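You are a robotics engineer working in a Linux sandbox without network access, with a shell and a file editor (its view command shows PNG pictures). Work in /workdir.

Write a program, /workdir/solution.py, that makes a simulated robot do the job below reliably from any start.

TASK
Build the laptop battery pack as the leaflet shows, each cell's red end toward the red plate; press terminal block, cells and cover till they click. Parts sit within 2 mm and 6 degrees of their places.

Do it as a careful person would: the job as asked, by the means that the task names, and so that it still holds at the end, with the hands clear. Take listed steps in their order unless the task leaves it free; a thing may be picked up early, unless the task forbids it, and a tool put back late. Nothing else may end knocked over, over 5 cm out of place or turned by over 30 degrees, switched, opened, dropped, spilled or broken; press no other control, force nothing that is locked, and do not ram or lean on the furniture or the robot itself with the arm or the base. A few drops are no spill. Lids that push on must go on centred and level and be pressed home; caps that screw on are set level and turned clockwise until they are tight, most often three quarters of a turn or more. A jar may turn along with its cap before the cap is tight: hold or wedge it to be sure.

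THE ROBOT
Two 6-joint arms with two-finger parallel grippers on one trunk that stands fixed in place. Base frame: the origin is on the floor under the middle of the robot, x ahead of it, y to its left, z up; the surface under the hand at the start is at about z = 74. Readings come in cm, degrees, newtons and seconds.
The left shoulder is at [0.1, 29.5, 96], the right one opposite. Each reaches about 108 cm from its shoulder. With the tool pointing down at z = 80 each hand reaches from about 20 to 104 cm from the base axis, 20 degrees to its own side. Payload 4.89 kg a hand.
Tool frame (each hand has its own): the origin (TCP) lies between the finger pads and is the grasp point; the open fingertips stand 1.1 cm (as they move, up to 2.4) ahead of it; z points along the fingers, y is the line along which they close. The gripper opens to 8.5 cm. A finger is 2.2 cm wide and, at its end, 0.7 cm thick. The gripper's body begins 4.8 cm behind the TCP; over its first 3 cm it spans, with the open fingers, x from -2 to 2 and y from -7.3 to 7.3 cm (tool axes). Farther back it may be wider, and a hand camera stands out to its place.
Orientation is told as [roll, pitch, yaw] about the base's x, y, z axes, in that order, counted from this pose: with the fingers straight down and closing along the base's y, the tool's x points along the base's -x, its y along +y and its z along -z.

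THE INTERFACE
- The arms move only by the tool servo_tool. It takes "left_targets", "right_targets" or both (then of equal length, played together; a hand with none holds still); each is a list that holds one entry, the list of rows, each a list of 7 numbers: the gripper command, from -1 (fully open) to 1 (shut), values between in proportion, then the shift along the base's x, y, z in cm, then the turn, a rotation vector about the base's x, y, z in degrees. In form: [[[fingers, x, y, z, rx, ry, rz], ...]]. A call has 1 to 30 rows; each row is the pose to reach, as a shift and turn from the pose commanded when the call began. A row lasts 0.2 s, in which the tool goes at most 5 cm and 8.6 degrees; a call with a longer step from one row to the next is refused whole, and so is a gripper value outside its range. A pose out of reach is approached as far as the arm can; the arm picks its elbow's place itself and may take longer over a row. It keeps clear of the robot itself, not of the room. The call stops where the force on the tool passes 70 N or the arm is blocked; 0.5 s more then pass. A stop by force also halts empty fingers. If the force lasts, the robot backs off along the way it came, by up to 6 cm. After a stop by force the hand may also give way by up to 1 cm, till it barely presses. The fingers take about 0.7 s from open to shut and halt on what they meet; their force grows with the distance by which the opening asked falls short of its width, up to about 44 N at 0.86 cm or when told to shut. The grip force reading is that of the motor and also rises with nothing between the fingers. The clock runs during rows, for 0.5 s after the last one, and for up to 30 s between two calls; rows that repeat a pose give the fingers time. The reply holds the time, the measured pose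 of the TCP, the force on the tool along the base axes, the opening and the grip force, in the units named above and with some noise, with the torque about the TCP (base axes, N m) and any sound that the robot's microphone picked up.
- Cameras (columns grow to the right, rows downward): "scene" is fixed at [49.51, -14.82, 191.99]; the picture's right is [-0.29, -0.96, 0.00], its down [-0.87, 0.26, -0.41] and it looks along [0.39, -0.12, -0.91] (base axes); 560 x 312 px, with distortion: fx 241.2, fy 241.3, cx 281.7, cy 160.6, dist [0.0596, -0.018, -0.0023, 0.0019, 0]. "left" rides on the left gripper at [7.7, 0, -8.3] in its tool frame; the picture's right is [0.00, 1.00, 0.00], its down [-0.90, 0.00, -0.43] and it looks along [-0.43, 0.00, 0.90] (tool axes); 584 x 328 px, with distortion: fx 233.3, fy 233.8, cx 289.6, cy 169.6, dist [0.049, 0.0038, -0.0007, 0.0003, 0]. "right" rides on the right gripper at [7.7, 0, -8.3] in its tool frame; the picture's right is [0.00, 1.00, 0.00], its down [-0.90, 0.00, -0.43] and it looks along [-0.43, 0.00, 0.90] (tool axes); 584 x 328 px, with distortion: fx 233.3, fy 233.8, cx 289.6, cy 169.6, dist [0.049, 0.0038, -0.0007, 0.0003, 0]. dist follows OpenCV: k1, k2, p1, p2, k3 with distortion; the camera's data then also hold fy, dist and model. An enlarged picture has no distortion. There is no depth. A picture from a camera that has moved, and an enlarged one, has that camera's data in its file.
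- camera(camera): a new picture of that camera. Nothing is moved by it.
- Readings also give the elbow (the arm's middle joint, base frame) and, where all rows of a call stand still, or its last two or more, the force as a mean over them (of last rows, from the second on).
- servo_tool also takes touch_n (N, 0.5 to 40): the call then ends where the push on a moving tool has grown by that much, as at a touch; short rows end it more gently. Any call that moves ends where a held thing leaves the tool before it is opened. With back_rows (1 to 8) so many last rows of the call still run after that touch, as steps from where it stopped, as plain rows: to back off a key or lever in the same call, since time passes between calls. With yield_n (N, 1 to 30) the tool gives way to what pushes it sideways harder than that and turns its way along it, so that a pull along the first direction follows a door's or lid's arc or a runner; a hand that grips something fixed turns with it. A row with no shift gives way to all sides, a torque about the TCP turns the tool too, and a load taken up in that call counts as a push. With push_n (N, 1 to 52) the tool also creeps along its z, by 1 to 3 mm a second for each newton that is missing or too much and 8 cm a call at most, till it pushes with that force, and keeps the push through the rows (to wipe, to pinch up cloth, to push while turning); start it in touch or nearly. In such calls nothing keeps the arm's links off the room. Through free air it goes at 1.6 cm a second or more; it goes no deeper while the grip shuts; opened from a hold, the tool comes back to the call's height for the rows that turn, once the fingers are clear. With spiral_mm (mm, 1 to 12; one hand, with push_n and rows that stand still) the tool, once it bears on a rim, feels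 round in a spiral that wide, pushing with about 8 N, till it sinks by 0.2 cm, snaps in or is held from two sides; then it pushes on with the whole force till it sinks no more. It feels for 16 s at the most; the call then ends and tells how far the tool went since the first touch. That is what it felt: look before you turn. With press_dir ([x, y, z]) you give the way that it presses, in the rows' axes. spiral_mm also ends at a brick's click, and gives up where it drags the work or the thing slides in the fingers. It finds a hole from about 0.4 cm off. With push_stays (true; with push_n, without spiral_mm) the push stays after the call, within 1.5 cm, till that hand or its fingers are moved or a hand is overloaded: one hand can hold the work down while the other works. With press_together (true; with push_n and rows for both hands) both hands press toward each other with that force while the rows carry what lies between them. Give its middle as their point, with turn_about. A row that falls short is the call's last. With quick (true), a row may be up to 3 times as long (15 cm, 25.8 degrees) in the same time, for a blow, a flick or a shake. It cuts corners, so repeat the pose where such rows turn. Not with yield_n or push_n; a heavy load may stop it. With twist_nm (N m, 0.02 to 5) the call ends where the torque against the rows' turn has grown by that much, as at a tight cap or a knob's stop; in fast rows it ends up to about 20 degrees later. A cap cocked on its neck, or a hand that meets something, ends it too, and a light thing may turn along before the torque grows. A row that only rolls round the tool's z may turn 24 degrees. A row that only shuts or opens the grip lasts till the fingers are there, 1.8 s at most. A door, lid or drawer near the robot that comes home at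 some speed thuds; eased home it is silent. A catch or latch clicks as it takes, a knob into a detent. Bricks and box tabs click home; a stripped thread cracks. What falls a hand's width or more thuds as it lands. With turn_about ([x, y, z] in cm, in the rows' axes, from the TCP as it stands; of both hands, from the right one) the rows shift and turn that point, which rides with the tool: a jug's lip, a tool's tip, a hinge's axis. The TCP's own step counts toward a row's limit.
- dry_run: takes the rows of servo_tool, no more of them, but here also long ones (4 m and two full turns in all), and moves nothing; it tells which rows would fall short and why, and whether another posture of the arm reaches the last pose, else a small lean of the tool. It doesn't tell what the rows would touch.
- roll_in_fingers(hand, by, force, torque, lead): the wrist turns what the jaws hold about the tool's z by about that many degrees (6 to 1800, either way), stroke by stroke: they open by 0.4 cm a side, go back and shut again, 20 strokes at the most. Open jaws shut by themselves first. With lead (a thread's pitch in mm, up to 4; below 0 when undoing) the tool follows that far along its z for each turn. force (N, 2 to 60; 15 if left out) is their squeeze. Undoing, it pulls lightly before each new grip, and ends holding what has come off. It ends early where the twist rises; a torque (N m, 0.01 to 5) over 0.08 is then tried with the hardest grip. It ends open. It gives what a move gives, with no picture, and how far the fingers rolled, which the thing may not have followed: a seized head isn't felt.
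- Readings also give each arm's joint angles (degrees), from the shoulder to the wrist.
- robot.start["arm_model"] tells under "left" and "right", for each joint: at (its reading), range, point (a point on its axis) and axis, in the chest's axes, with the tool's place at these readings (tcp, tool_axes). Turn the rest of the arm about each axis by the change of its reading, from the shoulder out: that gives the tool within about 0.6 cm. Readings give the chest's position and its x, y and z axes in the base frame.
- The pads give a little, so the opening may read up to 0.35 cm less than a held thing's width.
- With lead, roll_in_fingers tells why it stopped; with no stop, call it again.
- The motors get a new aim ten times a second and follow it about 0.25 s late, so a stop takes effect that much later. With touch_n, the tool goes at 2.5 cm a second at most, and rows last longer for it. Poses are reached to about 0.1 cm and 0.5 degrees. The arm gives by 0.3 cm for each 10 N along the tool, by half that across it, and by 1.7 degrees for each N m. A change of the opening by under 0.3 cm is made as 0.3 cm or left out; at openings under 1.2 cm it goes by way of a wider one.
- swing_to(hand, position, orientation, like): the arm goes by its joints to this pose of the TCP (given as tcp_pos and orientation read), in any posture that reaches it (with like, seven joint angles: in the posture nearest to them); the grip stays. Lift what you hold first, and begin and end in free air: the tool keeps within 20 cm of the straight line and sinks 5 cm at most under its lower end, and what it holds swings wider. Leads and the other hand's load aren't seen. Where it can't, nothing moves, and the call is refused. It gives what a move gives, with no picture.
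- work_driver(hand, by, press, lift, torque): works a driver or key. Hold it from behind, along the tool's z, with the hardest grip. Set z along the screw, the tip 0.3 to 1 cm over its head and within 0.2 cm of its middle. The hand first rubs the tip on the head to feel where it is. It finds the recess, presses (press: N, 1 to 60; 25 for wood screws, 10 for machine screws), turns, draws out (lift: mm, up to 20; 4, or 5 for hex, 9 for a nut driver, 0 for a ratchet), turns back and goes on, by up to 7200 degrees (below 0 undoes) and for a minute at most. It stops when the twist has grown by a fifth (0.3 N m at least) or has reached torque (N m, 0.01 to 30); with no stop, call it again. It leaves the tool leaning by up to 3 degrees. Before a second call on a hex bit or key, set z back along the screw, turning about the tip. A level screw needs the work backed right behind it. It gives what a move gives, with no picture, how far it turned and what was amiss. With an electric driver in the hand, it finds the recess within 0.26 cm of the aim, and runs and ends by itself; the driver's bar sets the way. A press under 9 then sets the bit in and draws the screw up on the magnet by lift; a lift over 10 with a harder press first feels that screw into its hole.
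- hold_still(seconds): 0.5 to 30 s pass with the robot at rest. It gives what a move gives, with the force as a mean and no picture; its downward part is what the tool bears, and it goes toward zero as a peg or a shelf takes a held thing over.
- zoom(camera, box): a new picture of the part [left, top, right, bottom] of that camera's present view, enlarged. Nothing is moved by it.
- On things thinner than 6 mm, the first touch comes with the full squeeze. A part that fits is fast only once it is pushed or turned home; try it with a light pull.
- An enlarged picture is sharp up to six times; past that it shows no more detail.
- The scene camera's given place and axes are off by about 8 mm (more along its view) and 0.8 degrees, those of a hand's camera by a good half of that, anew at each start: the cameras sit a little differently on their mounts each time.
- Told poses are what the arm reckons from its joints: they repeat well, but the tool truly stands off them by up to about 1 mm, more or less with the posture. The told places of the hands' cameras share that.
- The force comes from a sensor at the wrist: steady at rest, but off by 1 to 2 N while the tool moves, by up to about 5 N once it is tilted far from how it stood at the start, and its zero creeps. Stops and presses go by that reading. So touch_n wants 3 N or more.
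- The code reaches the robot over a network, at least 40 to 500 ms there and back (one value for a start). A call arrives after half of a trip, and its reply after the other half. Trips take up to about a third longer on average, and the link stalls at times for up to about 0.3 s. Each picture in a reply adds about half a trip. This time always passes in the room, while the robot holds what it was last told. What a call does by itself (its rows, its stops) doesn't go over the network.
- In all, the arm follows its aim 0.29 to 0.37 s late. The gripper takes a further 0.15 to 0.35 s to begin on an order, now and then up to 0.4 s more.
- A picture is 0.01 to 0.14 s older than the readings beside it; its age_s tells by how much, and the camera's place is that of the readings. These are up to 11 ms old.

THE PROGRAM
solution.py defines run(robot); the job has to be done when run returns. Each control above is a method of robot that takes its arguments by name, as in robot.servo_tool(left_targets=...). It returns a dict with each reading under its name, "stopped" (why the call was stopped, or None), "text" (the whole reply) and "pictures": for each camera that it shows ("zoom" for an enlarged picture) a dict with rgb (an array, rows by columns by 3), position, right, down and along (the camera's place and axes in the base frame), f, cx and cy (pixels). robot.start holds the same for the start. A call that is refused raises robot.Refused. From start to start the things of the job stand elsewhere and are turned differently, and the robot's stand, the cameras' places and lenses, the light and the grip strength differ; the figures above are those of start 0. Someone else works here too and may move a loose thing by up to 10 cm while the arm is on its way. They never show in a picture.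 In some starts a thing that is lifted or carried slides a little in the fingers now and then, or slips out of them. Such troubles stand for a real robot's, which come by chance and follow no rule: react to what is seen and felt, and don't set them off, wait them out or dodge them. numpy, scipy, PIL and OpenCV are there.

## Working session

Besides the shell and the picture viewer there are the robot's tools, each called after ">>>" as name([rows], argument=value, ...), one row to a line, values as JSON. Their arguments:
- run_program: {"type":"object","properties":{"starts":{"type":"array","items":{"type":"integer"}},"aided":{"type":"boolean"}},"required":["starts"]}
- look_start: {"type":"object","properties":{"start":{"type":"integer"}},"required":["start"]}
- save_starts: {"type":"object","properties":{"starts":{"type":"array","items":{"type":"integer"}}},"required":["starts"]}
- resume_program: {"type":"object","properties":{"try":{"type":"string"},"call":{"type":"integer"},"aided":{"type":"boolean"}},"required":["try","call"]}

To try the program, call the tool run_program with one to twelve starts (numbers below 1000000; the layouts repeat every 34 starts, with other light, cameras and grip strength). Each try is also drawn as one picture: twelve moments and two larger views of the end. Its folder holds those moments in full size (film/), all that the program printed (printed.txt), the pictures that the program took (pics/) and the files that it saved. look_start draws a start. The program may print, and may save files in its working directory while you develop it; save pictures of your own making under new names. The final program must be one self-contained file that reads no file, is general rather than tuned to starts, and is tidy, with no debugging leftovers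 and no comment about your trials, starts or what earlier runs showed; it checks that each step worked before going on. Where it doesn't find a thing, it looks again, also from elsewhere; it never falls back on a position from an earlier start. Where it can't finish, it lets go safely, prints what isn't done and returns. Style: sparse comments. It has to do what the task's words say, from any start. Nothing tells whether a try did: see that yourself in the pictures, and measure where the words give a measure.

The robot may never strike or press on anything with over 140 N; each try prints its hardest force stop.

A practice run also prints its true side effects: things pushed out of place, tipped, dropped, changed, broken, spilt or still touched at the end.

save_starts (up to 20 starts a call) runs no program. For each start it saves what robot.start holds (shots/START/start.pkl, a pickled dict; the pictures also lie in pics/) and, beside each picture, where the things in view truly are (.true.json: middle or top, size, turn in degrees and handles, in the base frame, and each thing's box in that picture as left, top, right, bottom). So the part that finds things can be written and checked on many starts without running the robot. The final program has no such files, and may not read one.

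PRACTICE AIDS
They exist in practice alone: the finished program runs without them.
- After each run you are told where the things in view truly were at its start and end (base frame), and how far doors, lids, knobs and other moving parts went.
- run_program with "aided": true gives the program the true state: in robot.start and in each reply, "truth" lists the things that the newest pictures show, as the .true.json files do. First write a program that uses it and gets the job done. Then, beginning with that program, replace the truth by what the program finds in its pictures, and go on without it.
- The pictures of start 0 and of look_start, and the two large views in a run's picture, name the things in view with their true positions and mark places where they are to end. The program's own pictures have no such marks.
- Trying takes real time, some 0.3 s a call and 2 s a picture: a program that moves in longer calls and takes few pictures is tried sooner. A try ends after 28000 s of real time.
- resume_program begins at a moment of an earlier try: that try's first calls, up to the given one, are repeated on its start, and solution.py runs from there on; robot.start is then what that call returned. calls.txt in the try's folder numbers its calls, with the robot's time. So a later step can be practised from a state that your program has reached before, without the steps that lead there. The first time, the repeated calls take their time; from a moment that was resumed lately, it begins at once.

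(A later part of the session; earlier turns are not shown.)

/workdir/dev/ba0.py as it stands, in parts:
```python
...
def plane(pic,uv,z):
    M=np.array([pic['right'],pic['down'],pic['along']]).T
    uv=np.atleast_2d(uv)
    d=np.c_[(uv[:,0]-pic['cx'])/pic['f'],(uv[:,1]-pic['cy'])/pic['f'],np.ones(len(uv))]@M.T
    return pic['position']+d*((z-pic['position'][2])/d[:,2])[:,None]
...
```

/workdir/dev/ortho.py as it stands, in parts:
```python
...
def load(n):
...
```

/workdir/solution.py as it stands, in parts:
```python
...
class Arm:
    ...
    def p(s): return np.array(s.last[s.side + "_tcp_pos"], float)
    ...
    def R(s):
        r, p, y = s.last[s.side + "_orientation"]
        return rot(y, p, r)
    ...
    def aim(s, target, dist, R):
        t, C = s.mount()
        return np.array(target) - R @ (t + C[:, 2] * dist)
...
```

```bash
cd /workdir; cat > dev/p1_core.py <<'EOF'
"""Builds the laptop battery pack with the right arm and its camera. Units: cm, degrees, N."""
import cv2
import numpy as np
from scipy.optimize import least_squares
from scipy.spatial.transform import Rotation

BENCH_Z = 74.0

# Shell frame: on its floor, x toward the terminals, y toward the board's channel.
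FLOOR = 0.7
PLATE_PITCH = 7.0
ROW_Y = 1.075
SHELL_MIDDLE = (1.0, 0.475)
MARKS = [(kind, bay * PLATE_PITCH + dx, row * ROW_Y)
         for bay in (-1, 0, 1) for kind, dx in (("-", -1.917), ("+", 1.807)) for row in (-1, 1)]


class Failed(Exception):
    """A step that could not be finished."""


def wrap(angle):
    return (angle + 180.0) % 360.0 - 180.0


class Pose:
    def __init__(self, p, R):
        self.p, self.R = np.array(p, float), np.array(R, float)

    def __matmul__(self, other):
        if isinstance(other, Pose):
            return Pose(self.p + self.R @ other.p, self.R @ other.R)
        return np.asarray(other, float) @ self.R.T + self.p

    def inv(self):
        return Pose(-self.R.T @ self.p, self.R.T)

    def nudged(self, d):
        """Shifted and turned along its own axes."""
        return self @ Pose(d[:3], Rotation.from_rotvec(d[3:6], degrees=True).as_matrix())

    def raised(self, dz):
        return Pose(self.p + [0, 0, dz], self.R)

    def levelled(self):
        return at(*self.p, self.yaw)

    @property
    def angles(self):
        return Rotation.from_matrix(self.R).as_euler("xyz", degrees=True)

    @property
    def yaw(self):
        return float(np.degrees(np.arctan2(self.R[1, 0], self.R[0, 0])))


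def at(x=0.0, y=0.0, z=0.0, yaw=0.0, pitch=0.0, roll=0.0):
    return Pose((x, y, z), Rotation.from_euler("xyz", (roll, pitch, yaw), degrees=True).as_matrix())


def told_camera(picture):
    return Pose(picture["position"], np.array([picture[k] for k in ("right", "down", "along")]).T)


class View:
    """An enlarged (undistorted) picture with the pose of its camera."""

    def __init__(self, picture, correction, grip):
        self.rgb = cv2.GaussianBlur(np.asarray(picture["rgb"], np.float32), (0, 0), 0.7)
        self.f, self.centre = picture["f"], np.array([picture["cx"], picture["cy"]])
        self.told = told_camera(picture)
        self.camera = self.told @ correction
        self.grip = grip

    def project(self, points):
        q = self.camera.inv() @ points
        return q[..., :2] / np.maximum(q[..., 2:], 0.1) * self.f + self.centre

    def inside(self, uv, margin=1.0):
        h, w = self.rgb.shape[:2]
        return ((uv >= margin) & (uv <= np.array([w, h]) - 1 - margin)).all(-1)

    def sample(self, uv):
        uv = np.asarray(uv, np.float32)
        return cv2.remap(self.rgb, uv[..., 0], uv[..., 1], cv2.INTER_LINEAR, borderMode=cv2.BORDER_REPLICATE)

    def flat(self, frame, half_x, half_y, scale):
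        """The frame's xy plane seen square on (columns along x, rows along y) and where it is in view."""
        points = plane_grid(half_x, half_y, scale)
        uv = self.project(frame @ points)
        return self.sample(uv), self.inside(uv)


def plane_grid(half_x, half_y, scale):
    nx, ny = int(round(half_x * scale)), int(round(half_y * scale))
    x, y = np.meshgrid(np.arange(-nx, nx + 1) / scale, np.arange(-ny, ny + 1) / scale)
    return np.dstack([x, y, np.zeros_like(x)])


def tip_depth(opening):
    """How far the fingertips stand below the TCP."""
    return float(np.interp(opening, [0, 1.25, 2.1, 3.0, 4.2, 5.4, 6.4, 7.5, 8.5],
                           [2.39, 2.41, 2.38, 2.34, 2.19, 2.0, 1.79, 1.47, 1.07]))


class Hand:
    """One arm. Its grip frame sits at the TCP: x away from the camera, y across the jaws, z up."""

    def __init__(self, robot, side):
        self.robot, self.side, self.reply = robot, side, robot.start
        self.fingers = -1.0
        self.aim = np.r_[self.read("tcp_pos"), self.read("orientation")]
        picture = robot.start["pictures"][side]
        self.mount = self.pose.inv() @ told_camera(picture)
        self.lens = picture
        self.correction = at()

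    def read(self, name):
        return np.array(self.reply[f"{self.side}_{name}"], float)

    @property
    def pose(self):
        return at(*self.read("tcp_pos"), *self.read("orientation")[::-1])

    @property
    def commanded(self):
        return at(*self.aim[:3], *self.aim[:2:-1])

    @property
    def opening(self):
        return float(self.read("width"))

    def yaw_range(self, p):
        """The yaws that the last joint allows at this place."""
        base = self.robot.start["arm_model"][self.side]["point"][0]
        dx, dy = p[0] - base[0], p[1] - base[1]
        first = np.degrees(np.arctan2(dy, dx) - np.arcsin(min(0.9, 13.3 / np.hypot(dx, dy))))
        return first - 166.0, first + 166.0

    def reachable_yaw(self, pose):
        low, high = self.yaw_range(pose.p)
        yaw = (low + high) / 2 + wrap(pose.yaw - (low + high) / 2)
        return yaw if low <= yaw <= high else None

    def follow_reading(self, share):
        error = np.r_[self.read("tcp_pos"), self.read("orientation")] - self.aim
        error[3:] = wrap(error[3:])
        self.aim = self.aim + share * error

    def play(self, aims, **options):
        start = self.commanded
        rows = []
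        for a in aims:
            turn = Rotation.from_matrix(at(0, 0, 0, *a[:2:-1]).R @ start.R.T).as_rotvec(degrees=True)
            rows.append([float(v) for v in (self.fingers, *(a[:3] - start.p), *turn)])
        self.reply = self.robot.servo_tool(**{f"{self.side}_targets": [rows]}, **options)
        if self.reply["stopped"] or "push_n" in options or "yield_n" in options:
            self.follow_reading(1.0)
        else:
            self.aim = aims[-1]
        return self.reply["stopped"]

    def move(self, *poses, step=4.0, **options):
        """Straight lines through the poses; returns why it stopped early, if it did."""
        aims, last = [], self.aim
        for pose in poses:
            goal = np.r_[pose.p, pose.angles]
            middle = np.mean(self.yaw_range(pose.p))
            goal[5] = middle + wrap(goal[5] - middle)
            d = goal - last
            n = int(np.ceil(max(np.linalg.norm(d[:3]) / step, np.abs(d[3:]).sum() / 8.0, 1e-6)))
            aims += [last + d * k / n for k in range(1, n + 1)]
            last = goal
        if "touch_n" not in options:
            aims.append(last)
        while aims:
            n = 1
            while n < min(30, len(aims)) and abs(aims[n][5] - self.aim[5]) < 150:
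                n += 1
            stopped = self.play(aims[:n], **options)
            if stopped:
                return stopped
            aims = aims[n:]
        return None

    def settle(self, pose, tolerance=0.03):
        """Arrives exactly. The arm ignores tiny steps, so each correction comes by way of a hop."""
        for _ in range(4):
            error = self.pose.p - pose.p
            turn = Rotation.from_matrix(self.pose.R @ pose.R.T).magnitude()
            if np.abs(error[:2]).max() < tolerance and abs(error[2]) < 3 * tolerance and np.degrees(turn) < 7 * tolerance:
                return
            self.follow_reading(0.8)
            stopped = self.move(pose.raised(0.6), pose)
            if stopped:
                return

    def set_opening(self, width):
        self.fingers = float(np.clip(1 - 2 * width / 8.5, -1, 1))
        return self.play([self.aim] * 3)

    def camera_at(self, grip):
        return grip @ self.mount @ self.correction

    def zoom(self, box):
        box = [float(v) for v in box]
        self.reply = {**self.reply, **self.robot.zoom(camera=self.side, box=box)}
        return View(self.reply["pictures"]["zoom"], self.correction, self.pose)

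    def look(self, points, margin=8.0):
        """A picture enlarged on these points."""
        q = self.camera_at(self.pose).inv() @ np.asarray(points, float)
        xy = q[:, :2] / np.maximum(q[:, 2:], 1.0)
        bend = self.lens.get("dist", [0.0])[0]
        uv = xy * (1 + bend * (xy ** 2).sum(1, keepdims=True)) * self.lens["f"] + [self.lens["cx"], self.lens["cy"]]
        size = np.array(self.lens["rgb"].shape[1::-1], float)
        low, high = np.clip(uv.min(0) - margin, 0, size), np.clip(uv.max(0) + margin, 0, size)
        half = size / 2 * np.clip(((high - low) / size).max(), 1 / 6, 1)
        middle = np.clip((low + high) / 2, half, size - half)
        return self.zoom([*(middle - half), *(middle + half)])


def corners(half_x, half_y, *heights):
    return np.array([(sx * half_x, sy * half_y, z) for sx in (-1, 1) for sy in (-1, 1) for z in heights or (0,)])


# ---------------------------------------------------------------- finding the shell

def paint(half_x, half_y, scale, boxes, yaw=0.0):
    """A soft-edged picture of rectangles (x, y, half x, half y, value), turned by yaw."""
    q = at(yaw=-yaw) @ plane_grid(half_x, half_y, scale)
    picture = np.zeros(q.shape[:2], np.float32)
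    for x, y, hx, hy, value in boxes:
        cover = (np.clip((hx - np.abs(q[..., 0] - x)) * scale + 0.5, 0, 1)
                 * np.clip((hy - np.abs(q[..., 1] - y)) * scale + 0.5, 0, 1))
        picture += (cover * (value - picture)).astype(np.float32)
    return picture


def mark_boxes(kind, x=0.0, y=0.0):
    return [(x, y, 0.62, 0.125, 1), (x, y, 0.125, 0.62, 1)] if kind == "+" else [(x, y, 0.485, 0.125, 1)]


def mark_channel(rgb, kind):
    return np.ascontiguousarray(rgb[..., 0] - rgb[..., 1] if kind == "+" else rgb[..., 2])


def peak(score, scale):
    """The best value of a match and its offset from the middle, finer than a pixel."""
    row, column = np.unravel_index(np.argmax(score), score.shape)
    offset = []
    for line, i in ((score[row], column), (score[:, column], row)):
        fine = 0.0
        if 0 < i < len(line) - 1:
            fine = 0.5 * (line[i - 1] - line[i + 1]) / min(line[i - 1] - 2 * line[i] + line[i + 1], -1e-9)
        offset.append((i + fine - (len(line) - 1) / 2) / scale)
    return float(score[row, column]), offset


def match_shell(view, frame, reach, yaws, scale):
    """Slides the pattern of plus and minus marks over the frame's plane."""
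    best = (-1.0, frame)
    patterns = {kind: cv2.GaussianBlur(paint(10.0, 2.0, scale, [
        b for k, x, y in MARKS if k == kind for b in mark_boxes(k, x, y)]), (0, 0), 1.0) for kind in "+-"}
    for yaw in yaws:
        turned = frame @ at(yaw=yaw)
        rgb, seen = view.flat(turned, 10.0 + reach, 2.0 + reach, scale)
        rgb[~seen] = np.median(rgb[seen], axis=0) if seen.any() else 0
        score = sum(np.nan_to_num(cv2.matchTemplate(mark_channel(rgb, kind), patterns[kind], cv2.TM_CCOEFF_NORMED))
                    for kind in "+-") / 2
        value, offset = peak(score, scale)
        if value > best[0]:
            best = (value, turned @ at(*offset))
    return best


def read_marks(view, shell):
    """Pairs of (mark in the shell's frame, ray from the camera) for the marks in plain view."""
    found = []
    for kind, x, y in MARKS:
        half_y = 0.66 if kind == "+" else 0.3
        rgb, seen = view.flat(shell @ at(x, y), 1.0, half_y + 0.2, 40)
        pattern = cv2.GaussianBlur(paint(0.8, half_y, 40, mark_boxes(kind)), (0, 0), 1.5)
        value, offset = peak(cv2.matchTemplate(mark_channel(rgb, kind), pattern, cv2.TM_CCOEFF_NORMED), 40)
        if seen.all() and value > 0.88 and max(np.abs(offset)) < 0.19:
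            ray = view.camera.inv() @ (shell @ (x + offset[0], y + offset[1], 0))
            found.append((np.array([x, y, 0.0]), ray[:2] / ray[2]))
    return found


def adjust(sightings, shell):
    """The camera's true seat on its mount and the shell's pose, from marks seen in several poses."""
    def misses(x):
        correction, frame = at().nudged(x[:6]), shell @ at(*x[6:])
        out = [x[:6] * 0.01]
        for told, marks in sightings:
            q = (told @ correction).inv() @ (frame @ np.array([m[0] for m in marks]))
            out.append((q[:, :2] - np.array([m[1] for m in marks]) * q[:, 2:]).ravel())
        return np.concatenate(out)

    fit = least_squares(misses, np.zeros(10), loss="soft_l1", f_scale=0.02)
    return at().nudged(fit.x[:6]), shell @ at(*fit.x[6:]), float(np.std(fit.fun[6:]))


def find_shell(hand):
    for x, y in ((54, -30), (62, -20), (44, -30), (58, -45), (54, -5)):
        hand.move(at(x, y, 114))
        view = hand.zoom([90, 10, 494, 237])
        value, shell = match_shell(view, at(x + 14, y, BENCH_Z + FLOOR), 32, np.arange(-180, 180, 3.0), 4)
        if value < 0.4:
            continue
        view = hand.look(shell @ corners(13, 4))
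        value, shell = match_shell(view, shell, 1.5, np.arange(-4, 4.1, 1.0), 10)
        if value > 0.55:
            return shell
    raise Failed("the shell was not found")


def calibrate(hand, shell):
    sightings = []
    across = wrap(shell.yaw + 90) if abs(wrap(shell.yaw + 90)) <= 90 else wrap(shell.yaw - 90)
    for turn, pitch, distance, along in ((0, 25, 24, 0), (0, 0, 17, 0), (0, 40, 23, 0),
                                         (90, 0, 18, 0), (90, 25, 22, 0), (-90, 0, 18, 0), (-90, 25, 22, 0)):
        grip = at(yaw=across + turn, pitch=pitch)
        camera = hand.camera_at(grip)
        grip.p = shell @ (along, 0, 0) - camera @ (0, 0, distance)
        if hand.move(grip):
            continue
        view = hand.look(shell @ (corners(10.5, 2.5) if turn == 0 else corners(7, 2.5)))
        value, seen = match_shell(view, shell, 1.3, np.arange(-2, 2.1, 0.5), 15)
        marks = read_marks(view, seen)
        if len(marks) >= 4:
            sightings.append((view.told, marks))
    if len(sightings) < 5:
        raise Failed("the marks in the shell could not be read")
    hand.correction, shell, scatter = adjust(sightings, shell)
    if scatter > 0.05:
        raise Failed("the marks in the shell do not agree from view to view")
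    return shell
EOF
cat > dev/dbg.py <<'EOF'


# ---- debugging hooks (dev builds only)
import pickle as _pk, sys as _sys, time as _time
np.set_printoptions(precision=2, suppress=True, linewidth=160)
Pose.__repr__ = lambda s: "(%.2f %.2f %.2f | %.1f %.1f %.1f)" % (*s.p, *s.angles)
_n = [0]
_zoom = Hand.zoom
TRUTH = {}
def _z(self, box):
    v = _zoom(self, box)
    f = _sys._getframe(1); names = []
    while f and len(names) < 4:
        names.append(f.f_code.co_name); f = f.f_back
    _n[0] += 1
    v.n = _n[0]
    pic = self.reply["pictures"]["zoom"]
    tag = [n for n in names if n not in ("look",)][0]
    _pk.dump(dict(pic=pic, corr=(self.correction.p, self.correction.R), grip=(v.grip.p, v.grip.R), width=self.opening,
                  truth=self.reply.get("truth"), names=names, t=self.reply["time"], extra=dict(EXTRA)), open("v%03d_%s.pkl" % (_n[0], tag), "wb"))
    return v
EXTRA = {}
Hand.zoom = _z
_play = Hand.play
def _p(self, aims, **o):
    s = _play(self, aims, **o)
    extra = [l for l in self.reply["text"].split("\n") if not l.startswith(("left", "right", "chest", "time"))]
    if s or extra: print("   [%.0f]" % self.reply["time"], (s or "")[:110], [e[:200] for e in extra if not s or s[:30] not in e], o)
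    return s
Hand.play = _p
EOF
cat > dev/exp1.py <<'EOF'

def run(robot):
    left = Hand(robot, "left"); left.move(at(40, 38, 112))
    hand = Hand(robot, "right")
    hand.move(at(*hand.aim[:2], 112))
    T = list(robot.start["truth"])
    shell = find_shell(hand); print("coarse", shell)
    def upd():
        for t in hand.reply.get("truth") or []:
            if not any(t["name"] == u["name"] and np.linalg.norm(np.subtract(t["centre"], u["centre"])) < .5 for u in T): T.append(t)
    shell = calibrate(hand, shell); print("shell", shell, shell @ (1, .475, 0), hand.correction)
    EXTRA["shell"] = (shell.p, shell.R)
    table = shell.p[2] - FLOOR
    def truth(name):
        return [t for t in hand.reply["truth"] if t["name"] == name]
    def pick(name, k, yawoff, size, opening, tipz, flip=False):
        t = [t for t in T if t["name"] == name][k]
        yaw = wrap(t["yaw"] + yawoff)
        obj = at(*t["centre"], yaw)
        if flip and abs(yaw) > 90: yaw = wrap(yaw + 180)
        g = at(*t["centre"][:2], t["centre"][2] + tipz + tip_depth(size[1]), yaw)
        box = corners(size[0] / 2 + 1, size[1] / 2 + 1, -size[2] / 2, size[2] / 2)
        EXTRA["name"] = name
        hand.fingers = -1
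        hand.move(at(*hand.aim[:2], 86, hand.aim[5]), g.raised(9))
        EXTRA["stage"] = "far"; hand.look(obj @ box)
        hand.fingers = 1 - 2 * opening / 8.5
        hand.move(g.raised(3.5)); e0 = hand.pose.p - g.raised(3.5).p; hand.settle(g.raised(3.5))
        EXTRA["stage"] = "near"; hand.look(obj @ box)
        hand.move(g, step=0.5, touch_n=5)
        print(name, "at", e0, hand.pose.p - g.p, hand.pose.angles - g.angles)
        hand.set_opening(0)
        held = hand.pose.inv() @ obj
        print("  closed", hand.opening, hand.read("grasp_force"), hand.read("wrist_force"), held)
        EXTRA["stage"] = "grasp"; hand.look(hand.pose @ held @ box)
        hand.move(g.raised(5), step=1.5)
        EXTRA["stage"] = "lift"; hand.look(hand.pose @ held @ box)
        return held, box
    def place(name, held, box, goal, opening, short=0.0):
        g = goal @ held.inv()
        hand.move(at(*g.p[:2], hand.aim[2], g.yaw), g.raised(2.3)); hand.settle(g.raised(2.3))
        EXTRA["stage"] = "hover"; hand.look(hand.pose @ held @ box)
        for t in truth(name):
            if np.linalg.norm(t["centre"] - hand.pose.p) < 4: print("  truth in hand", hand.pose.inv() @ at(*t["centre"], t["yaw"]), t["tilt"])
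        s = hand.move(g.raised(short or -0.25), step=0.25, touch_n=5)
        print("  placed", hand.pose.p - g.p, hand.read("wrist_force"), hand.read("ft_torque"))
        return g
    def leave(g, opening):
        hand.set_opening(opening)
        hand.move(hand.commanded.raised(5), step=1.5)
        EXTRA["stage"] = "left"; hand.look(g @ corners(5, 3, -3))
    def push(n):
        z = hand.pose.p[2]
        hand.play([hand.aim] * 10, push_n=n)
        print("  push", n, round(hand.pose.p[2] - z, 2), round(hand.pose.p[2] - shell.p[2], 2), hand.read("wrist_force"))
    for name, k, x in (("red plus plate", 0, 10.5), ("blue minus plate", 0, -10.5), ("yellow link plate", 0, 3.5), ("yellow link plate", 1, -3.5)):
        held, box = pick(name, k, 90, (4.2, .4, 1.8), 1.8, 0.15)
        g = place(name, held, box, shell @ at(x, 0.05, 0.88, 90), 1.4)
        leave(g, 1.4)
    held, box = pick("protection board", 0, 0, (11, .3, 1.7), 1.8, 0.15)
    g = place("protection board", held, box, shell @ at(0, 2.65, 0.85, 0), 1.4)
    leave(g, 1.4)
    held, box = pick("white terminal block", 0, 90, (2.6, 1.3, 1.5), 3.0, 0.15)
    g = place("white terminal block", held, box, shell @ at(12.68, .475, 0.75, 90), 1.4)
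    for n in (10, 20, 30): push(n)
    leave(g, 1.8)
    for k in range(6):
        held, box = pick("lithium cell", k, 0, (6.5, 1.8, 1.8), 3.2, -0.3, True)
        goal = shell @ at(7 * (k % 3 - 1), ROW_Y * (1 if k < 3 else -1), 0.9)
        g = place("lithium cell", held, box, goal, 2.2, 0.45 if k < 3 else 1.15)
        leave(g, 2.2)
        hand.fingers = 1
        top = at(*goal.p[:2], shell.p[2] + 1.8 + 2.39, g.yaw)
        hand.move(top.raised(2.5)); hand.move(top.raised(-0.3), step=0.25, touch_n=4)
        print("  cell top", hand.pose.p[2] - top.p[2])
        for n in (10, 20, 30): push(n)
        hand.move(hand.commanded.raised(5), step=1.5)
    held, box = pick("battery pack cover", 0, 0, (24.8, 5.6, 1.2), 7.2, -0.35, True)
    g = place("battery pack cover", held, box, shell @ at(1, .475, 1.45), 7)
    for n in (10, 20, 30): push(n)
    leave(g, 7)
    hand.move(at(*shell.p[:2], 95))
    hand.look(shell @ corners(14, 4))
EOF
cat dev/p1_core.py dev/dbg.py dev/exp1.py > solution.py; python3 -c "import solution"
```

```text
(no output)
```

>>> run_program(starts=[5], aided=true)

```text
start 5: the program ran to its end; ended at 545 s after 348 calls; force stops 0; side effects: none; picture: runs/006_start5/film.png
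truly, at the start (base frame, cm): blue minus plate middle [56.5, -17.6, 75.4], turned -105.0 degrees; yellow link plate middle [54.8, -23.8, 75.4], turned -105.0 degrees; yellow link plate middle [57.3, -14.5, 75.4], turned -105.0 degrees; red plus plate middle [55.6, -20.7, 75.4], turned -105.0 degrees; protection board middle [58.2, -11.4, 75.3], turned -15.0 degrees; white terminal block middle [84.9, -37.6, 74.7], turned -158.0 degrees; lithium cell middle [56.7, -31.2, 74.9], turned -116.0 degrees; lithium cell middle [47.3, -30.5, 74.9], turned -144.0 degrees; lithium cell middle [48.0, -41.9, 74.9], turned -102.0 degrees; lithium cell middle [67.2, -57.2, 74.9], turned -9.0 degrees; lithium cell middle [77.0, -48.1, 74.9], turned 61.0 degrees; lithium cell middle [61.5, -66.0, 74.9], turned -55.0 degrees; battery pack cover middle [75.0, -16.4, 74.6], turned -92.0 degrees; cell cradle middle [55.0, -46.0, 74.5], turned -90.0 degrees; slotted parts stand middle [56.5, -17.6, 74.5], turned -105.0 degrees; battery pack shell middle [67.5, -33.0, 75.2], turned -90.0 degrees
truly, at the end (base frame, cm): blue minus plate middle [67.2, -21.5, 75.5], turned -91.0 degrees; yellow link plate middle [61.7, -33.1, 74.9], turned -90.0 degrees; yellow link plate middle [67.2, -28.5, 75.5], turned -89.0 degrees; red plus plate middle [67.2, -42.5, 75.5], turned -90.0 degrees; protection board middle [69.7, -32.0, 75.5], turned -90.0 degrees; white terminal block middle [67.6, -44.8, 75.5], turned -89.0 degrees; lithium cell middle [68.2, -25.0, 75.6], turned -90.0 degrees; lithium cell middle [68.2, -32.0, 75.6], turned -90.0 degrees; lithium cell middle [68.2, -39.0, 75.6], turned -90.0 degrees; lithium cell middle [66.0, -32.0, 75.6], turned -90.0 degrees; lithium cell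 middle [64.4, -55.3, 74.9], turned -68.0 degrees; battery pack cover middle [67.6, -33.0, 76.1], turned -90.0 degrees; battery pack shell middle [67.6, -33.0, 75.2], turned -90.0 degrees; slotted parts stand middle [56.5, -17.6, 74.5], turned -105.0 degrees; cell cradle middle [55.0, -46.0, 74.5], turned -90.0 degrees; battery leaflet middle [98.7, -31.8, 87.3], turned -90.0 degrees
601516930142
  push 10 -0.03 4.01 [ 0.  -0.3  9.9]
   [345]  ['heard: snap'] {'push_n': 20}
  push 20 -0.03 3.98 [-2.4 -0.1 20.9]
  push 30 -0.01 3.97 [-4.7 -0.1 29.8]
lithium cell at [-0.12 -0.03 -1.25] [ 0.05 -0.04 -0.04] [-0.4  0.2  0.4]
  closed 1.82 43.9 [ 0.2  1.  -0.7] (-0.05 0.05 -2.06 | 0.4 -0.1 -0.4)
  truth in hand (-0.02 -0.01 -1.96 | 0.6 -0.1 -0.2) 3
   [378] stopped in row 5 (right hand): the force on the tool changed by as much as was asked; the commanded pose now l [] {'touch_n': 5}
  placed [-0.02 -0.04  1.42] [0.2 0.8 1.3] [-0.15  0.03  0.02]
   [387] stopped in row 12 (right hand): the force on the tool changed by as much as was asked; the commanded pose now  [] {'touch_n': 4}
  cell top -0.15630601516930653
  push 10 -0.04 3.99 [-1.5  0.4  9.6]
   [393]  ['heard: snap'] {'push_n': 20}
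  push 20 -0.01 3.98 [-4.8  0.2 19.2]
  push 30 -0.01 3.97 [-7.8 -0.2 30.3]
lithium cell at [-0.01 -0.02 -1.3 ] [ 0.02 -0.02  0.02] [-0.3 -0.1  0.1]
  closed 1.79 43.9 [ 0.2  1.3 -0.3] (0.01 0.02 -2.10 | -0.2 -0.0 -0.1)
  truth in hand (-0.02 -0.03 -2.09 | -0.5 0.0 0.3) 2
   [431] stopped in row 5 (right hand): the force on the tool changed by as much as was asked; the commanded pose now l [] {'touch_n': 5}
  placed [0.07 0.02 1.88] [1.3 1.2 0.7] [-0.13  0.16  0.03]
  cell top -0.16630601516929744
  push 10 -0.03 3.99 [0.4 0.5 9.6]
   [446]  ['heard: snap'] {'push_n': 20}
  push 20 0.02 4.01 [-2.6  1.7 20.3]
  push 30 -0.02 3.99 [-4.9  1.6 29.5]
lithium cell at [-0.16 -0.03 -1.39] [ 0.   -0.02  0.01] [-0.2  0.1  0. ]
  closed 1.82 44.2 [0.6 0.7 0.2] (-0.01 0.02 -2.11 | 0.2 -0.1 -0.0)
   [470] stopped in row 5 (right hand): the held thing left the tool; the commanded pose is now the measured one [] {}
  placed [-0.   -0.02  1.14] [ 0.6  0.7 -0.1] [-0.08  0.1   0.03]
  cell top -0.34630601516930426
  push 10 -1.36 2.48 [-3.1  0.4  9.9]
  push 20 -0.02 2.46 [-5.7  0.7 19. ]
  push 30 -0.02 2.44 [-8.6  0.3 28.7]
battery pack cover at [-0.07 -0.08 -1.23] [ 0.01  0.04 -0.01] [-0.2  0.   0.2]
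  closed 5.6 43.0 [ 0.3  0.8 -0.2] (-0.05 0.01 -1.61 | 0.1 -0.1 180.0)
  truth in hand (0.01 0.06 -1.55 | -0.1 -0.2 -179.9) 0
   [529] stopped in row 11 (right hand): the force on the tool changed by as much as was asked; the commanded pose now  [] {'touch_n': 5}
  placed [ 0.04 -0.03  0.38] [0.8 0.3 0.3] [0.02 0.1  0.02]
  push 10 -0.02 3.42 [-2.   0.5  9.3]
   [534]  ['heard: snap'] {'push_n': 20}
  push 20 -0.57 2.85 [-3.8  2.  12.5]
  push 30 -0.02 2.83 [-7.9 -0.5 29.4]
```

```bash
cd /workdir/runs/006_start5; sed 's/the force on the tool changed.*\[\]/TOUCH/' printed.txt | head -90 | cut -c1-170
```

```text
coarse (67.61 -32.26 74.70 | 0.0 0.0 -91.0)
shell (67.08 -32.04 74.79 | 0.0 0.0 -90.1) [ 67.55 -33.04  74.79] (-0.17 -0.04 -0.08 | 0.7 0.4 -0.5)
red plus plate at [ 0.01 -0.02  0.03] [ 0.02  0.01 -0.03] [-0.3  0.  -0.1]
  closed 0.38 39.5 [ 0.  -0.9  0.7] (-0.02 -0.00 -2.53 | 0.3 -0.0 0.1)
  truth in hand (0.04 0.07 -2.59 | -0.1 0.1 -90.1) 1
  placed [-0.01 -0.03 -0.12] [0.  0.3 3. ] [-0.01  0.1   0.02]
blue minus plate at [-0.01 -0.06 -0.04] [ 0.03  0.06 -0.03] [-0.1 -0.2 -0.1]
  closed 0.38 39.3 [ 0.5  0.2 -0.2] (-0.03 -0.06 -2.53 | 0.1 0.3 0.1)
  truth in hand (0.02 -0.04 -2.60 | -0.3 0.1 -89.8) 1
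   [94] stopped in row 11 (right hand): TOUCH {'touch_n': 5}
  placed [ 0.06  0.   -0.11] [ 0.3 -0.3  0.5] [0.05 0.06 0.02]
yellow link plate at [ 0.02 -0.01  0.  ] [-0.02  0.   -0.03] [ 0.1 -0.1  0.1]
  closed 0.38 39.5 [0.6 0.6 0. ] (0.02 -0.01 -2.53 | -0.1 0.1 -0.1)
   [111] stopped in row 7 (right hand): the held thing left the tool; the commanded pose is now the measured one [] {}
  placed [ 0.03  0.03 -0.28] [0.7 0.  1.1] [0.02 0.11 0.02]
yellow link plate at [ 0.02  0.02 -0.03] [0.01 0.09 0.  ] [0.  0.1 0.3]
  closed 0.38 40.4 [ 0.1 -1.1 -0.3] (0.02 -0.06 -2.56 | 0.1 -0.1 -0.3)
  truth in hand (0.07 -0.00 -2.55 | 0.1 0.2 -90.2) 0
  placed [-0.03 -0.03 -0.13] [-0.6  0.6  4. ] [-0.09  0.04  0.03]
protection board at [-0.01  0.01 -0.05] [-0.03 -0.03  0.03] [ 0.2 -0.3 -0. ]
  closed 0.32 39.0 [ 0.6 -0.5  0.5] (0.01 0.03 -2.57 | -0.2 0.3 0.1)
  truth in hand (0.06 -0.01 -2.61 | -0.0 0.4 -0.1) 0
  placed [-0.01 -0.01 -0.06] [-1.1  0.5  4.3] [-0.05  0.01  0.03]
white terminal block at [-0.05 -0.01  0.02] [ 0.07 -0.01  0.01] [-0.2  0.1  0. ]
  closed 1.31 43.4 [0.2 1.2 0.9] (-0.04 -0.05 -2.61 | -0.2 0.2 -0.0)
  truth in hand (-0.05 0.07 -2.53 | -0.2 -0.4 -89.9) 3
   [214] stopped in row 11 (right hand): TOUCH {'touch_n': 5}
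  placed [ 0.01 -0.03  0.21] [0.4 0.5 1.3] [-0.05  0.07  0.03]
  push 10 -0.02 3.55 [-1.6  1.   9.6]
  push 20 -0.02 3.53 [-4.6  1.  19. ]
  push 30 -0.08 3.45 [-4.6  0.  29.1]
lithium cell at [-0.12  0.08 -1.33] [ 0.02 -0.05  0.01] [-0.2 -0.2 -0.2]
  closed 1.79 44.1 [ 0.2  0.  -0.3] (0.03 0.05 -2.09 | -0.2 -0.2 -179.8)
  truth in hand (-0.01 0.02 -2.10 | -0.2 -0.1 -179.6) 1
   [249] stopped in row 6 (right hand): TOUCH {'touch_n': 5}
  placed [ 0.02 -0.    1.58] [0.2 0.6 0.3] [-0.06 -0.01  0.02]
   [257] stopped in row 9 (right hand): TOUCH {'touch_n': 4}
  cell top 1.0236939848307003
  push 10 -1.21 4.0 [-0.5 -0.8  8.8]
   [263]  ['heard: snap'] {'push_n': 20}
  push 20 -0.02 3.98 [-2.7 -1.3 19.9]
  push 30 -0.01 3.97 [-4.7  0.5 30.8]
lithium cell at [-0.15  0.03 -1.41] [-0.02  0.01  0.03] [-0.   0.1 -0.2]
  closed 1.82 44.2 [-0.2  0.2  0.3] (0.02 -0.02 -2.13 | 0.0 0.2 -179.8)
  truth in hand (0.06 0.05 -2.13 | -0.0 0.3 179.5) 1
   [289] stopped in row 8 (right hand): TOUCH {'touch_n': 5}
  placed [0.05 0.01 0.89] [-0.5  0.3  1.5] [ 0.   -0.04  0.02]
   [298] stopped in row 12 (right hand): TOUCH {'touch_n': 4}
  cell top -0.1363060151692963
  push 10 -0.03 4.02 [-3.6  0.3 11.1]
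   [303]  ['heard: snap'] {'push_n': 20}
  push 20 -0.01 4.01 [-6.6  0.2 20.1]
  push 30 0.0 4.01 [-9.1  0.  29.5]
lithium cell at [-0.07  0.02 -1.3 ] [0.02 0.03 0.03] [ 0.2  0.2 -0.2]
  closed 1.82 43.3 [-0.1  0.4 -0.3] (-0.03 -0.01 -2.12 | -0.2 0.3 179.8)
  truth in hand (-0.01 0.03 -2.08 | -0.2 0.3 179.8) 2
  placed [0.03 0.03 0.51] [ 0.2  0.8 -0.6] [-0.09  0.04  0.02]
  cell top -0.14630601516930142
  push 10 -0.03 4.01 [ 0.  -0.3  9.9]
   [345]  ['heard: snap'] {'push_n': 20}
  push 20 -0.03 3.98 [-2.4 -0.1 20.9]
  push 30 -0.01 3.97 [-4.7 -0.1 29.8]
lithium cell at [-0.12 -0.03 -1.25] [ 0.05 -0.04 -0.04] [-0.4  0.2  0.4]
  closed 1.82 43.9 [ 0.2  1.  -0.7] (-0.05 0.05 -2.06 | 0.4 -0.1 -0.4)
  truth in hand (-0.02 -0.01 -1.96 | 0.6 -0.1 -0.2) 3
   [378] stopped in row 5 (right hand): TOUCH {'touch_n': 5}
  placed [-0.02 -0.04  1.42] [0.2 0.8 1.3] [-0.15  0.03  0.02]
   [387] stopped in row 12 (right hand): TOUCH {'touch_n': 4}
  cell top -0.15630601516930653
  push 10 -0.04 3.99 [-1.5  0.4  9.6]
   [393]  ['heard: snap'] {'push_n': 20}
  push 20 -0.01 3.98 [-4.8  0.2 19.2]
  push 30 -0.01 3.97 [-7.8 -0.2 30.3]
lithium cell at [-0.01 -0.02 -1.3 ] [ 0.02 -0.02  0.02] [-0.3 -0.1  0.1]
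  closed 1.79 43.9 [ 0.2  1.3 -0.3] (0.01 0.02 -2.10 | -0.2 -0.0 -0.1)
  truth in hand (-0.02 -0.03 -2.09 | -0.5 0.0 0.3) 2
   [431] stopped in row 5 (right hand): TOUCH {'touch_n': 5}
  placed [0.07 0.02 1.88] [1.3 1.2 0.7] [-0.13  0.16  0.03]
  cell top -0.16630601516929744
  push 10 -0.03 3.99 [0.4 0.5 9.6]
   [446]  ['heard: snap'] {'push_n': 20}
  push 20 0.02 4.01 [-2.6  1.7 20.3]
  push 30 -0.02 3.99 [-4.9  1.6 29.5]
lithium cell at [-0.16 -0.03 -1.39] [ 0.   -0.02  0.01] [-0.2  0.1  0. ]
  closed 1.82 44.2 [0.6 0.7 0.2] (-0.01 0.02 -2.11 | 0.2 -0.1 -0.0)
   [470] stopped in row 5 (right hand): the held thing left the tool; the commanded pose is now the measured one [] {}
  placed [-0.   -0.02  1.14] [ 0.6  0.7 -0.1] [-0.08  0.1   0.03]
  cell top -0.34630601516930426
  push 10 -1.36 2.48 [-3.1  0.4  9.9]
  push 20 -0.02 2.46 [-5.7  0.7 19. ]
```

View /workdir/runs/006_start5/film.png

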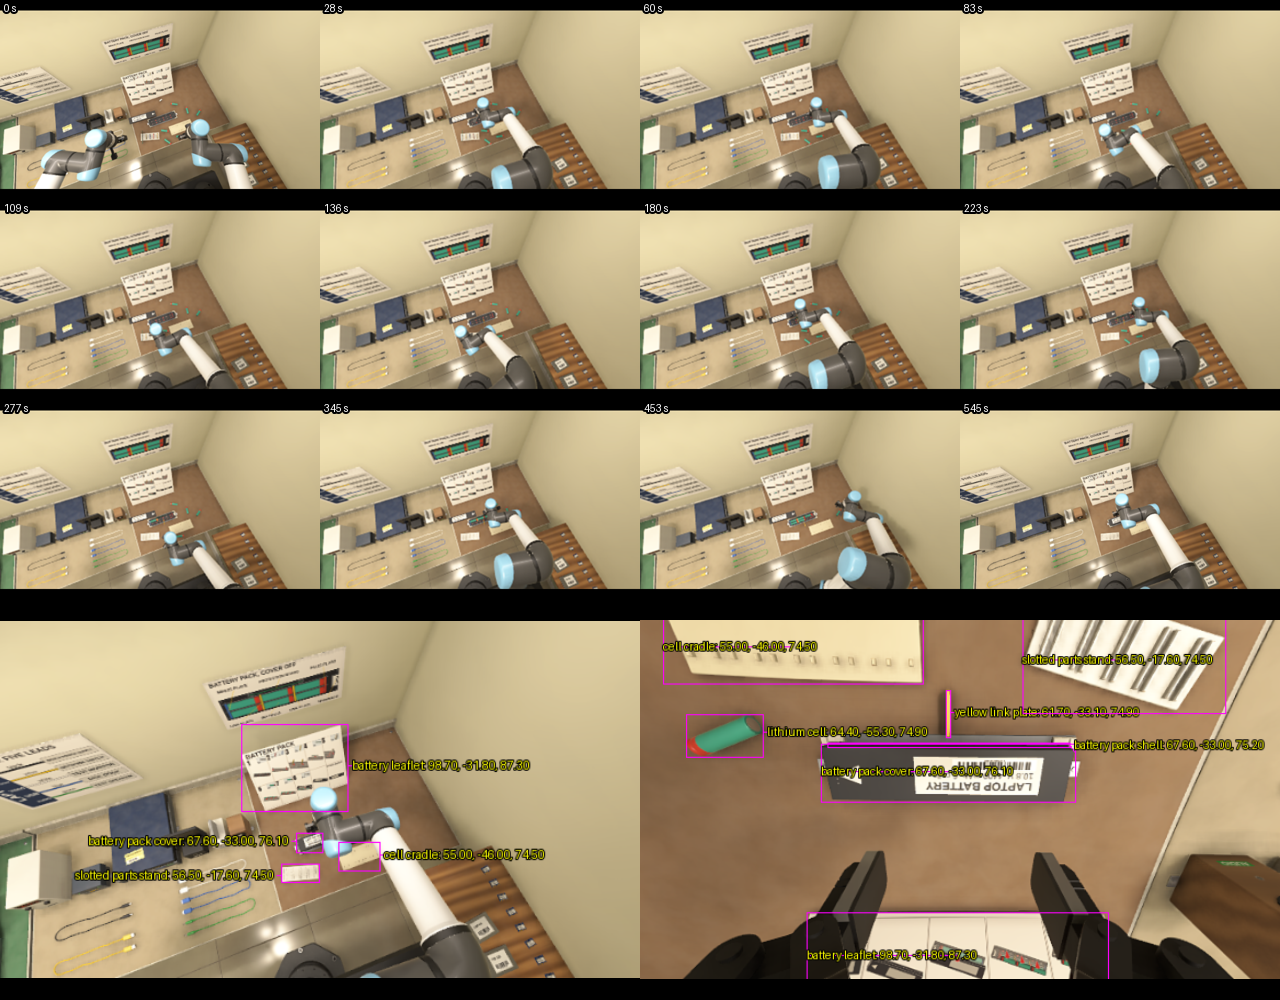

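```bash
cd /workdir; cat > dev/show.py <<'EOF'
import sys,glob,pickle
import numpy as np,cv2
from PIL import Image
d=sys.argv[1];cols=int(sys.argv[2]);sc=float(sys.argv[3]);ims=[]
for n in sys.argv[4:]:
    if ':' in n: d,n=n.split(':')
    a,_,b=n.partition('-')
    for k in range(int(a),int(b or a)+1):
        f=glob.glob(f'runs/{d}/v{k:03d}_*.pkl')[0];v=pickle.load(open(f,'rb'))
        im=cv2.resize(np.ascontiguousarray(v['pic']['rgb'][::-1,::-1]),(int(584*sc),int(327*sc)),interpolation=cv2.INTER_AREA)
        cv2.putText(im,f"{k} {f.split('_',2)[-1][:-4]} {v['extra'].get('stage','')} t{v['t']:.0f}",(4,14),0,.45,(255,0,255),1);ims.append(im)
while len(ims)%cols: ims.append(ims[0]*0)
Image.fromarray(np.vstack([np.hstack(ims[i:i+cols]) for i in range(0,len(ims),cols)])).save('/tmp/m.png')
EOF
python3 dev/show.py 006_start5 4 0.8 10-15 20-21 26-27 34-45 46 47 49 50 51 56
```

```text
(no output)
```

View /tmp/m.png

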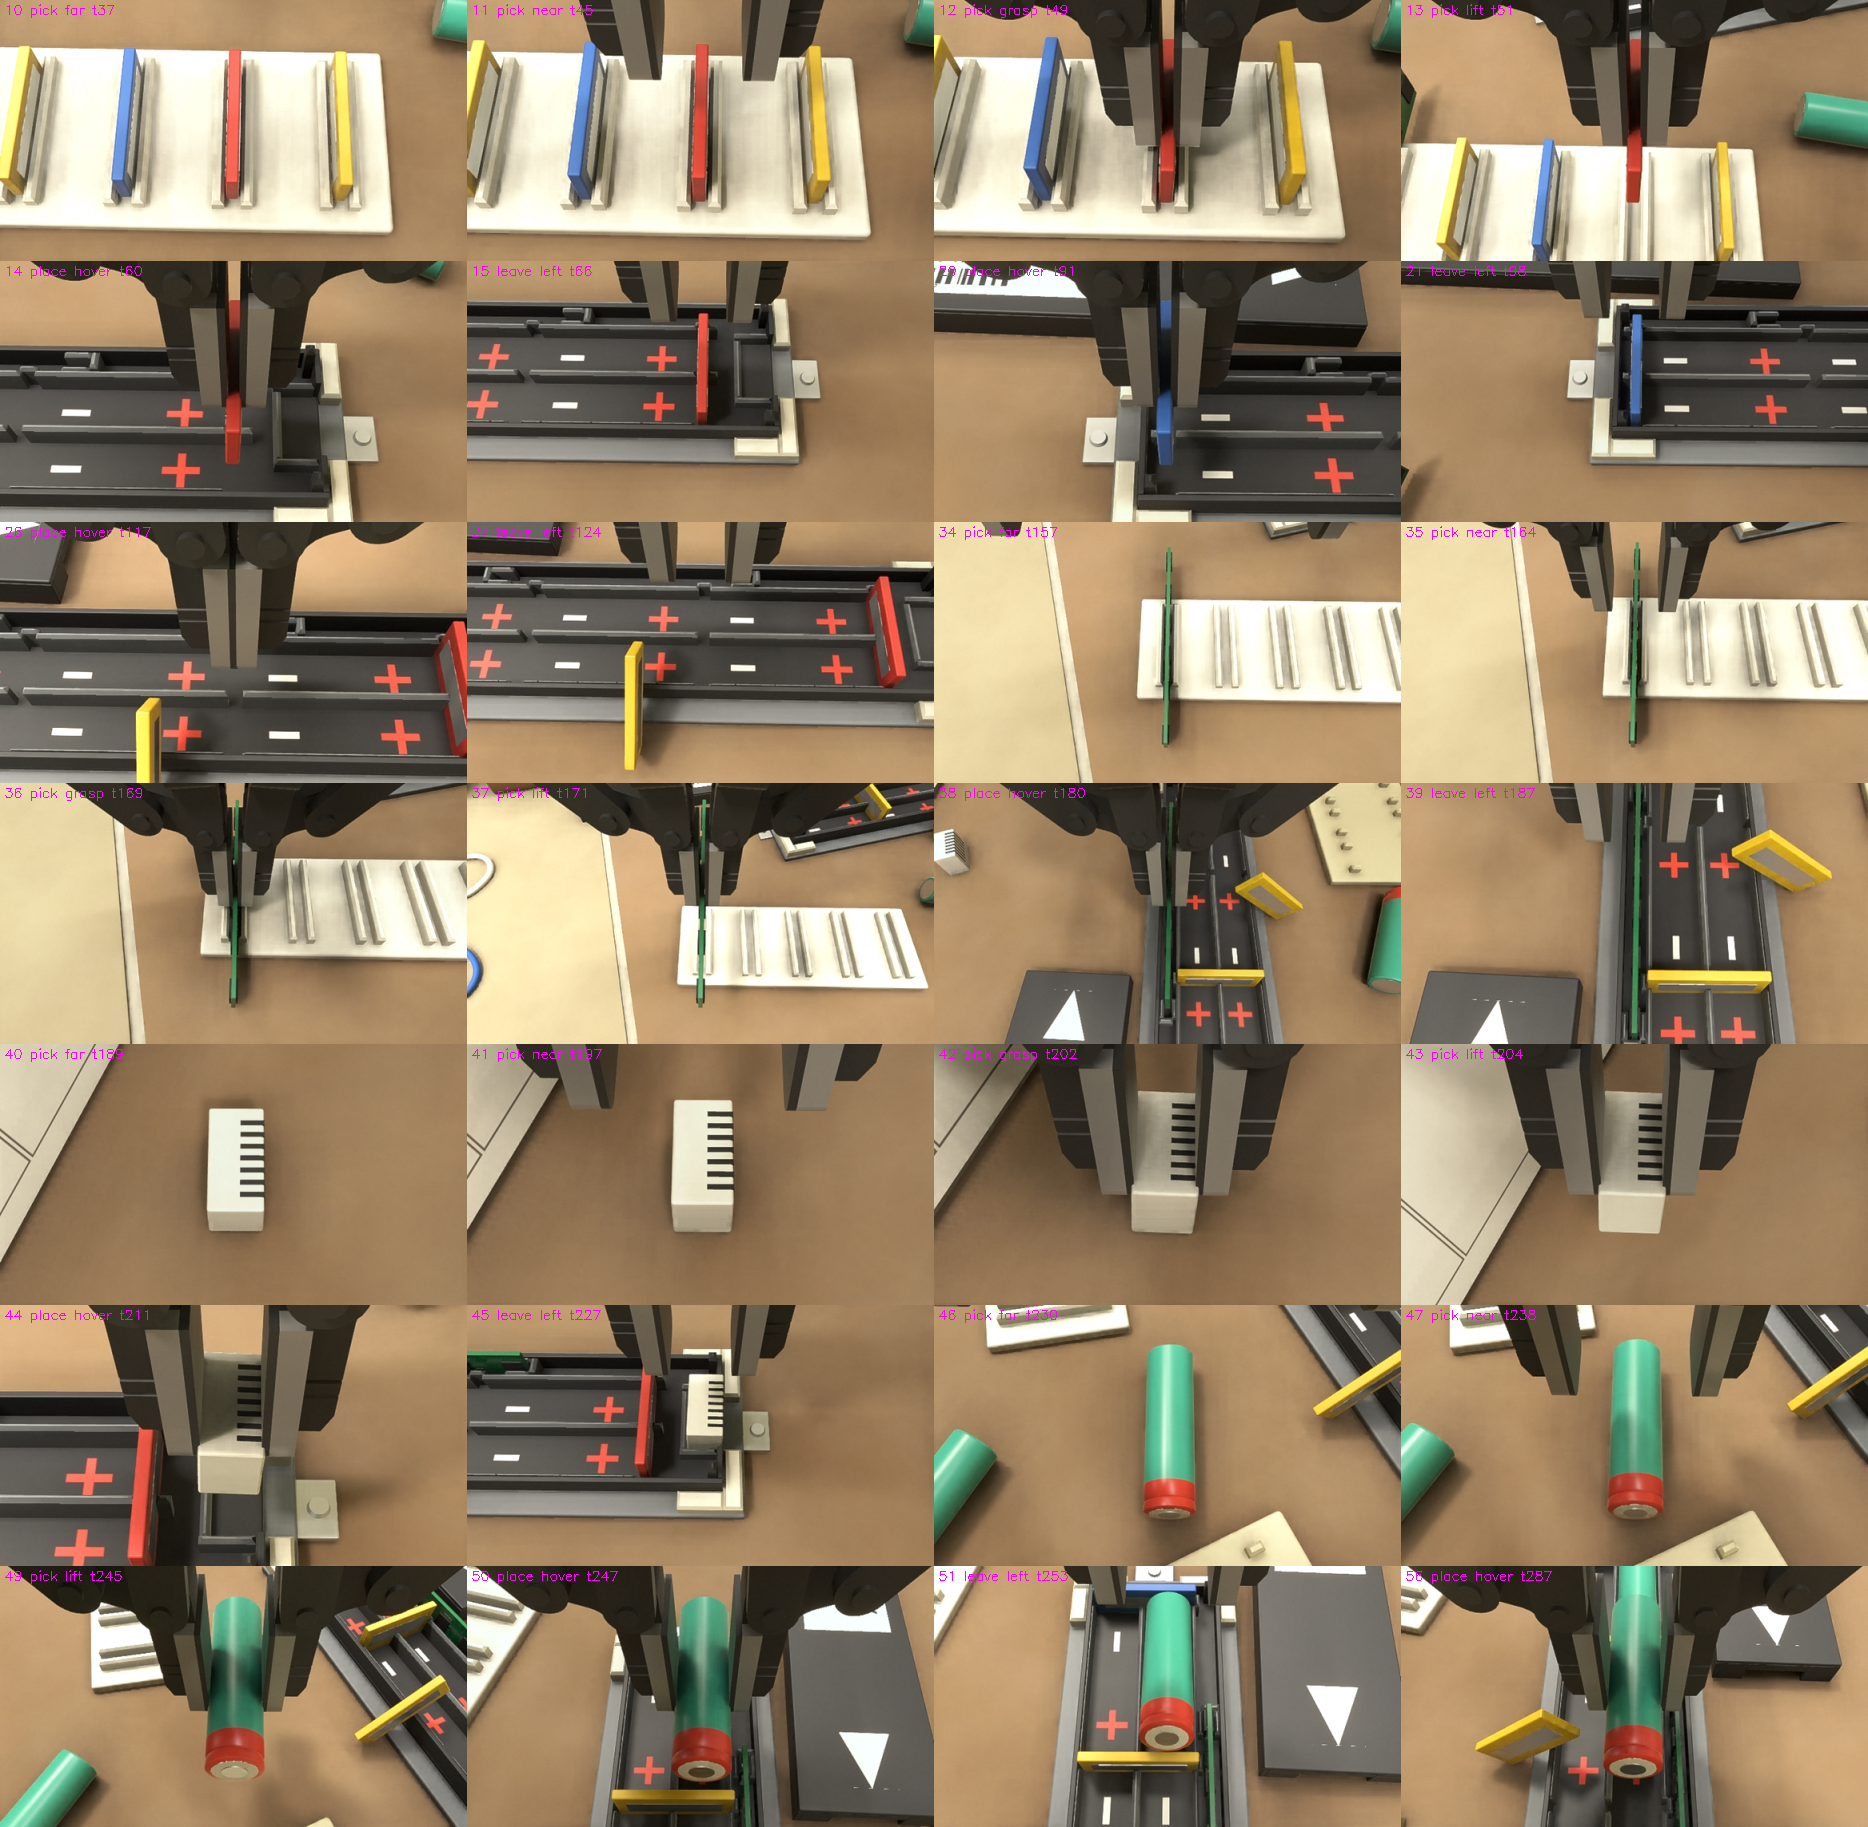

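```bash
cd /workdir; awk '$2>205 && $2<230' runs/006_start5/calls.txt; cat > dev/exp2.py <<'EOF'

def run(robot):
    print(robot.start.keys(), robot.start["pictures"].keys())
    robot.start = {**robot.start, **robot.camera(camera="right")}
    hand = Hand(robot, "right")
    hand.correction = at(-0.17, -0.04, -0.08, -0.5, 0.4, 0.7)
    shell = at(67.08, -32.04, 74.79, -90.1)
    def T():
        hand.look(shell @ at(12.68, .475) @ corners(2, 2, 0, 2))
        for t in hand.reply["truth"]:
            if "block" in t["name"] or "shell" in t["name"]: print(t)
    T()
    hand.fingers = 1
    top = shell @ at(12.68, .475, 1.5 + 2.39, 90)
    hand.move(top.raised(2.5)); hand.play([hand.aim] * 5)
    hand.move(top.raised(-0.5), step=0.25, touch_n=4)
    print("top", hand.pose.p[2] - top.p[2])
    for n in (6, 10, 14, 18, 24, 30, 38):
        z = hand.pose.p[2]
        hand.play([hand.aim] * 8, push_n=n)
        print("  push", n, round(hand.pose.p[2] - z, 2), round(hand.pose.p[2] - shell.p[2], 2), hand.read("wrist_force"))
        print(hand.reply["text"][-300:]) if "snap" in hand.reply["text"] else 0
    hand.move(top.raised(4)); T()
    for P in ((0, 0), (7, 0), (-7, 0)):
        top = shell @ at(*P, 0.8 + 2.39, 90)
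        hand.move(top.raised(4), top.raised(1)); hand.move(top.raised(-0.5), step=0.2, touch_n=3)
        print("rib", hand.pose.p[2] - top.p[2], hand.read("wrist_force"))
        hand.move(top.raised(4))
    # side view of the fingers and the wrist camera
    left = Hand.__new__(Hand); left.robot = robot; left.side = "left"; left.reply = hand.reply; left.fingers = -1
    left.aim = np.r_[left.read("tcp_pos"), left.read("orientation")]
    hand.move(at(62, -15, 88, 0))
    hand.set_opening(1.8)
    left.move(at(45, 15, 100, -30, -30), at(40, -12, 96, 0, -62))
    print(left.pose, left.read("joint angles"))
    for name in ("a", "b"):
        r = robot.zoom(camera="left", box=[190, 90, 390, 202]); _pk.dump((r["pictures"]["zoom"], hand.pose.p, hand.pose.R), open(name + ".pkl", "wb"))
        r = robot.zoom(camera="left", box=[90, 90, 490, 315]); _pk.dump((r["pictures"]["zoom"], hand.pose.p, hand.pose.R), open(name + "2.pkl", "wb"))
        if name == "a": hand.move(at(62, -15, 88, 90))
EOF
cat dev/p1_core.py dev/dbg.py dev/exp2.py > solution.py
```

```text
144 207.0 s servo_tool
145 208.4 s servo_tool
146 209.8 s servo_tool
147 211.2 s servo_tool
148 211.3 s zoom
149 214.3 s servo_tool
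150 217.1 s servo_tool
151 219.9 s servo_tool
152 222.7 s servo_tool
153 225.6 s servo_tool
154 227.3 s servo_tool
155 227.5 s zoom
```

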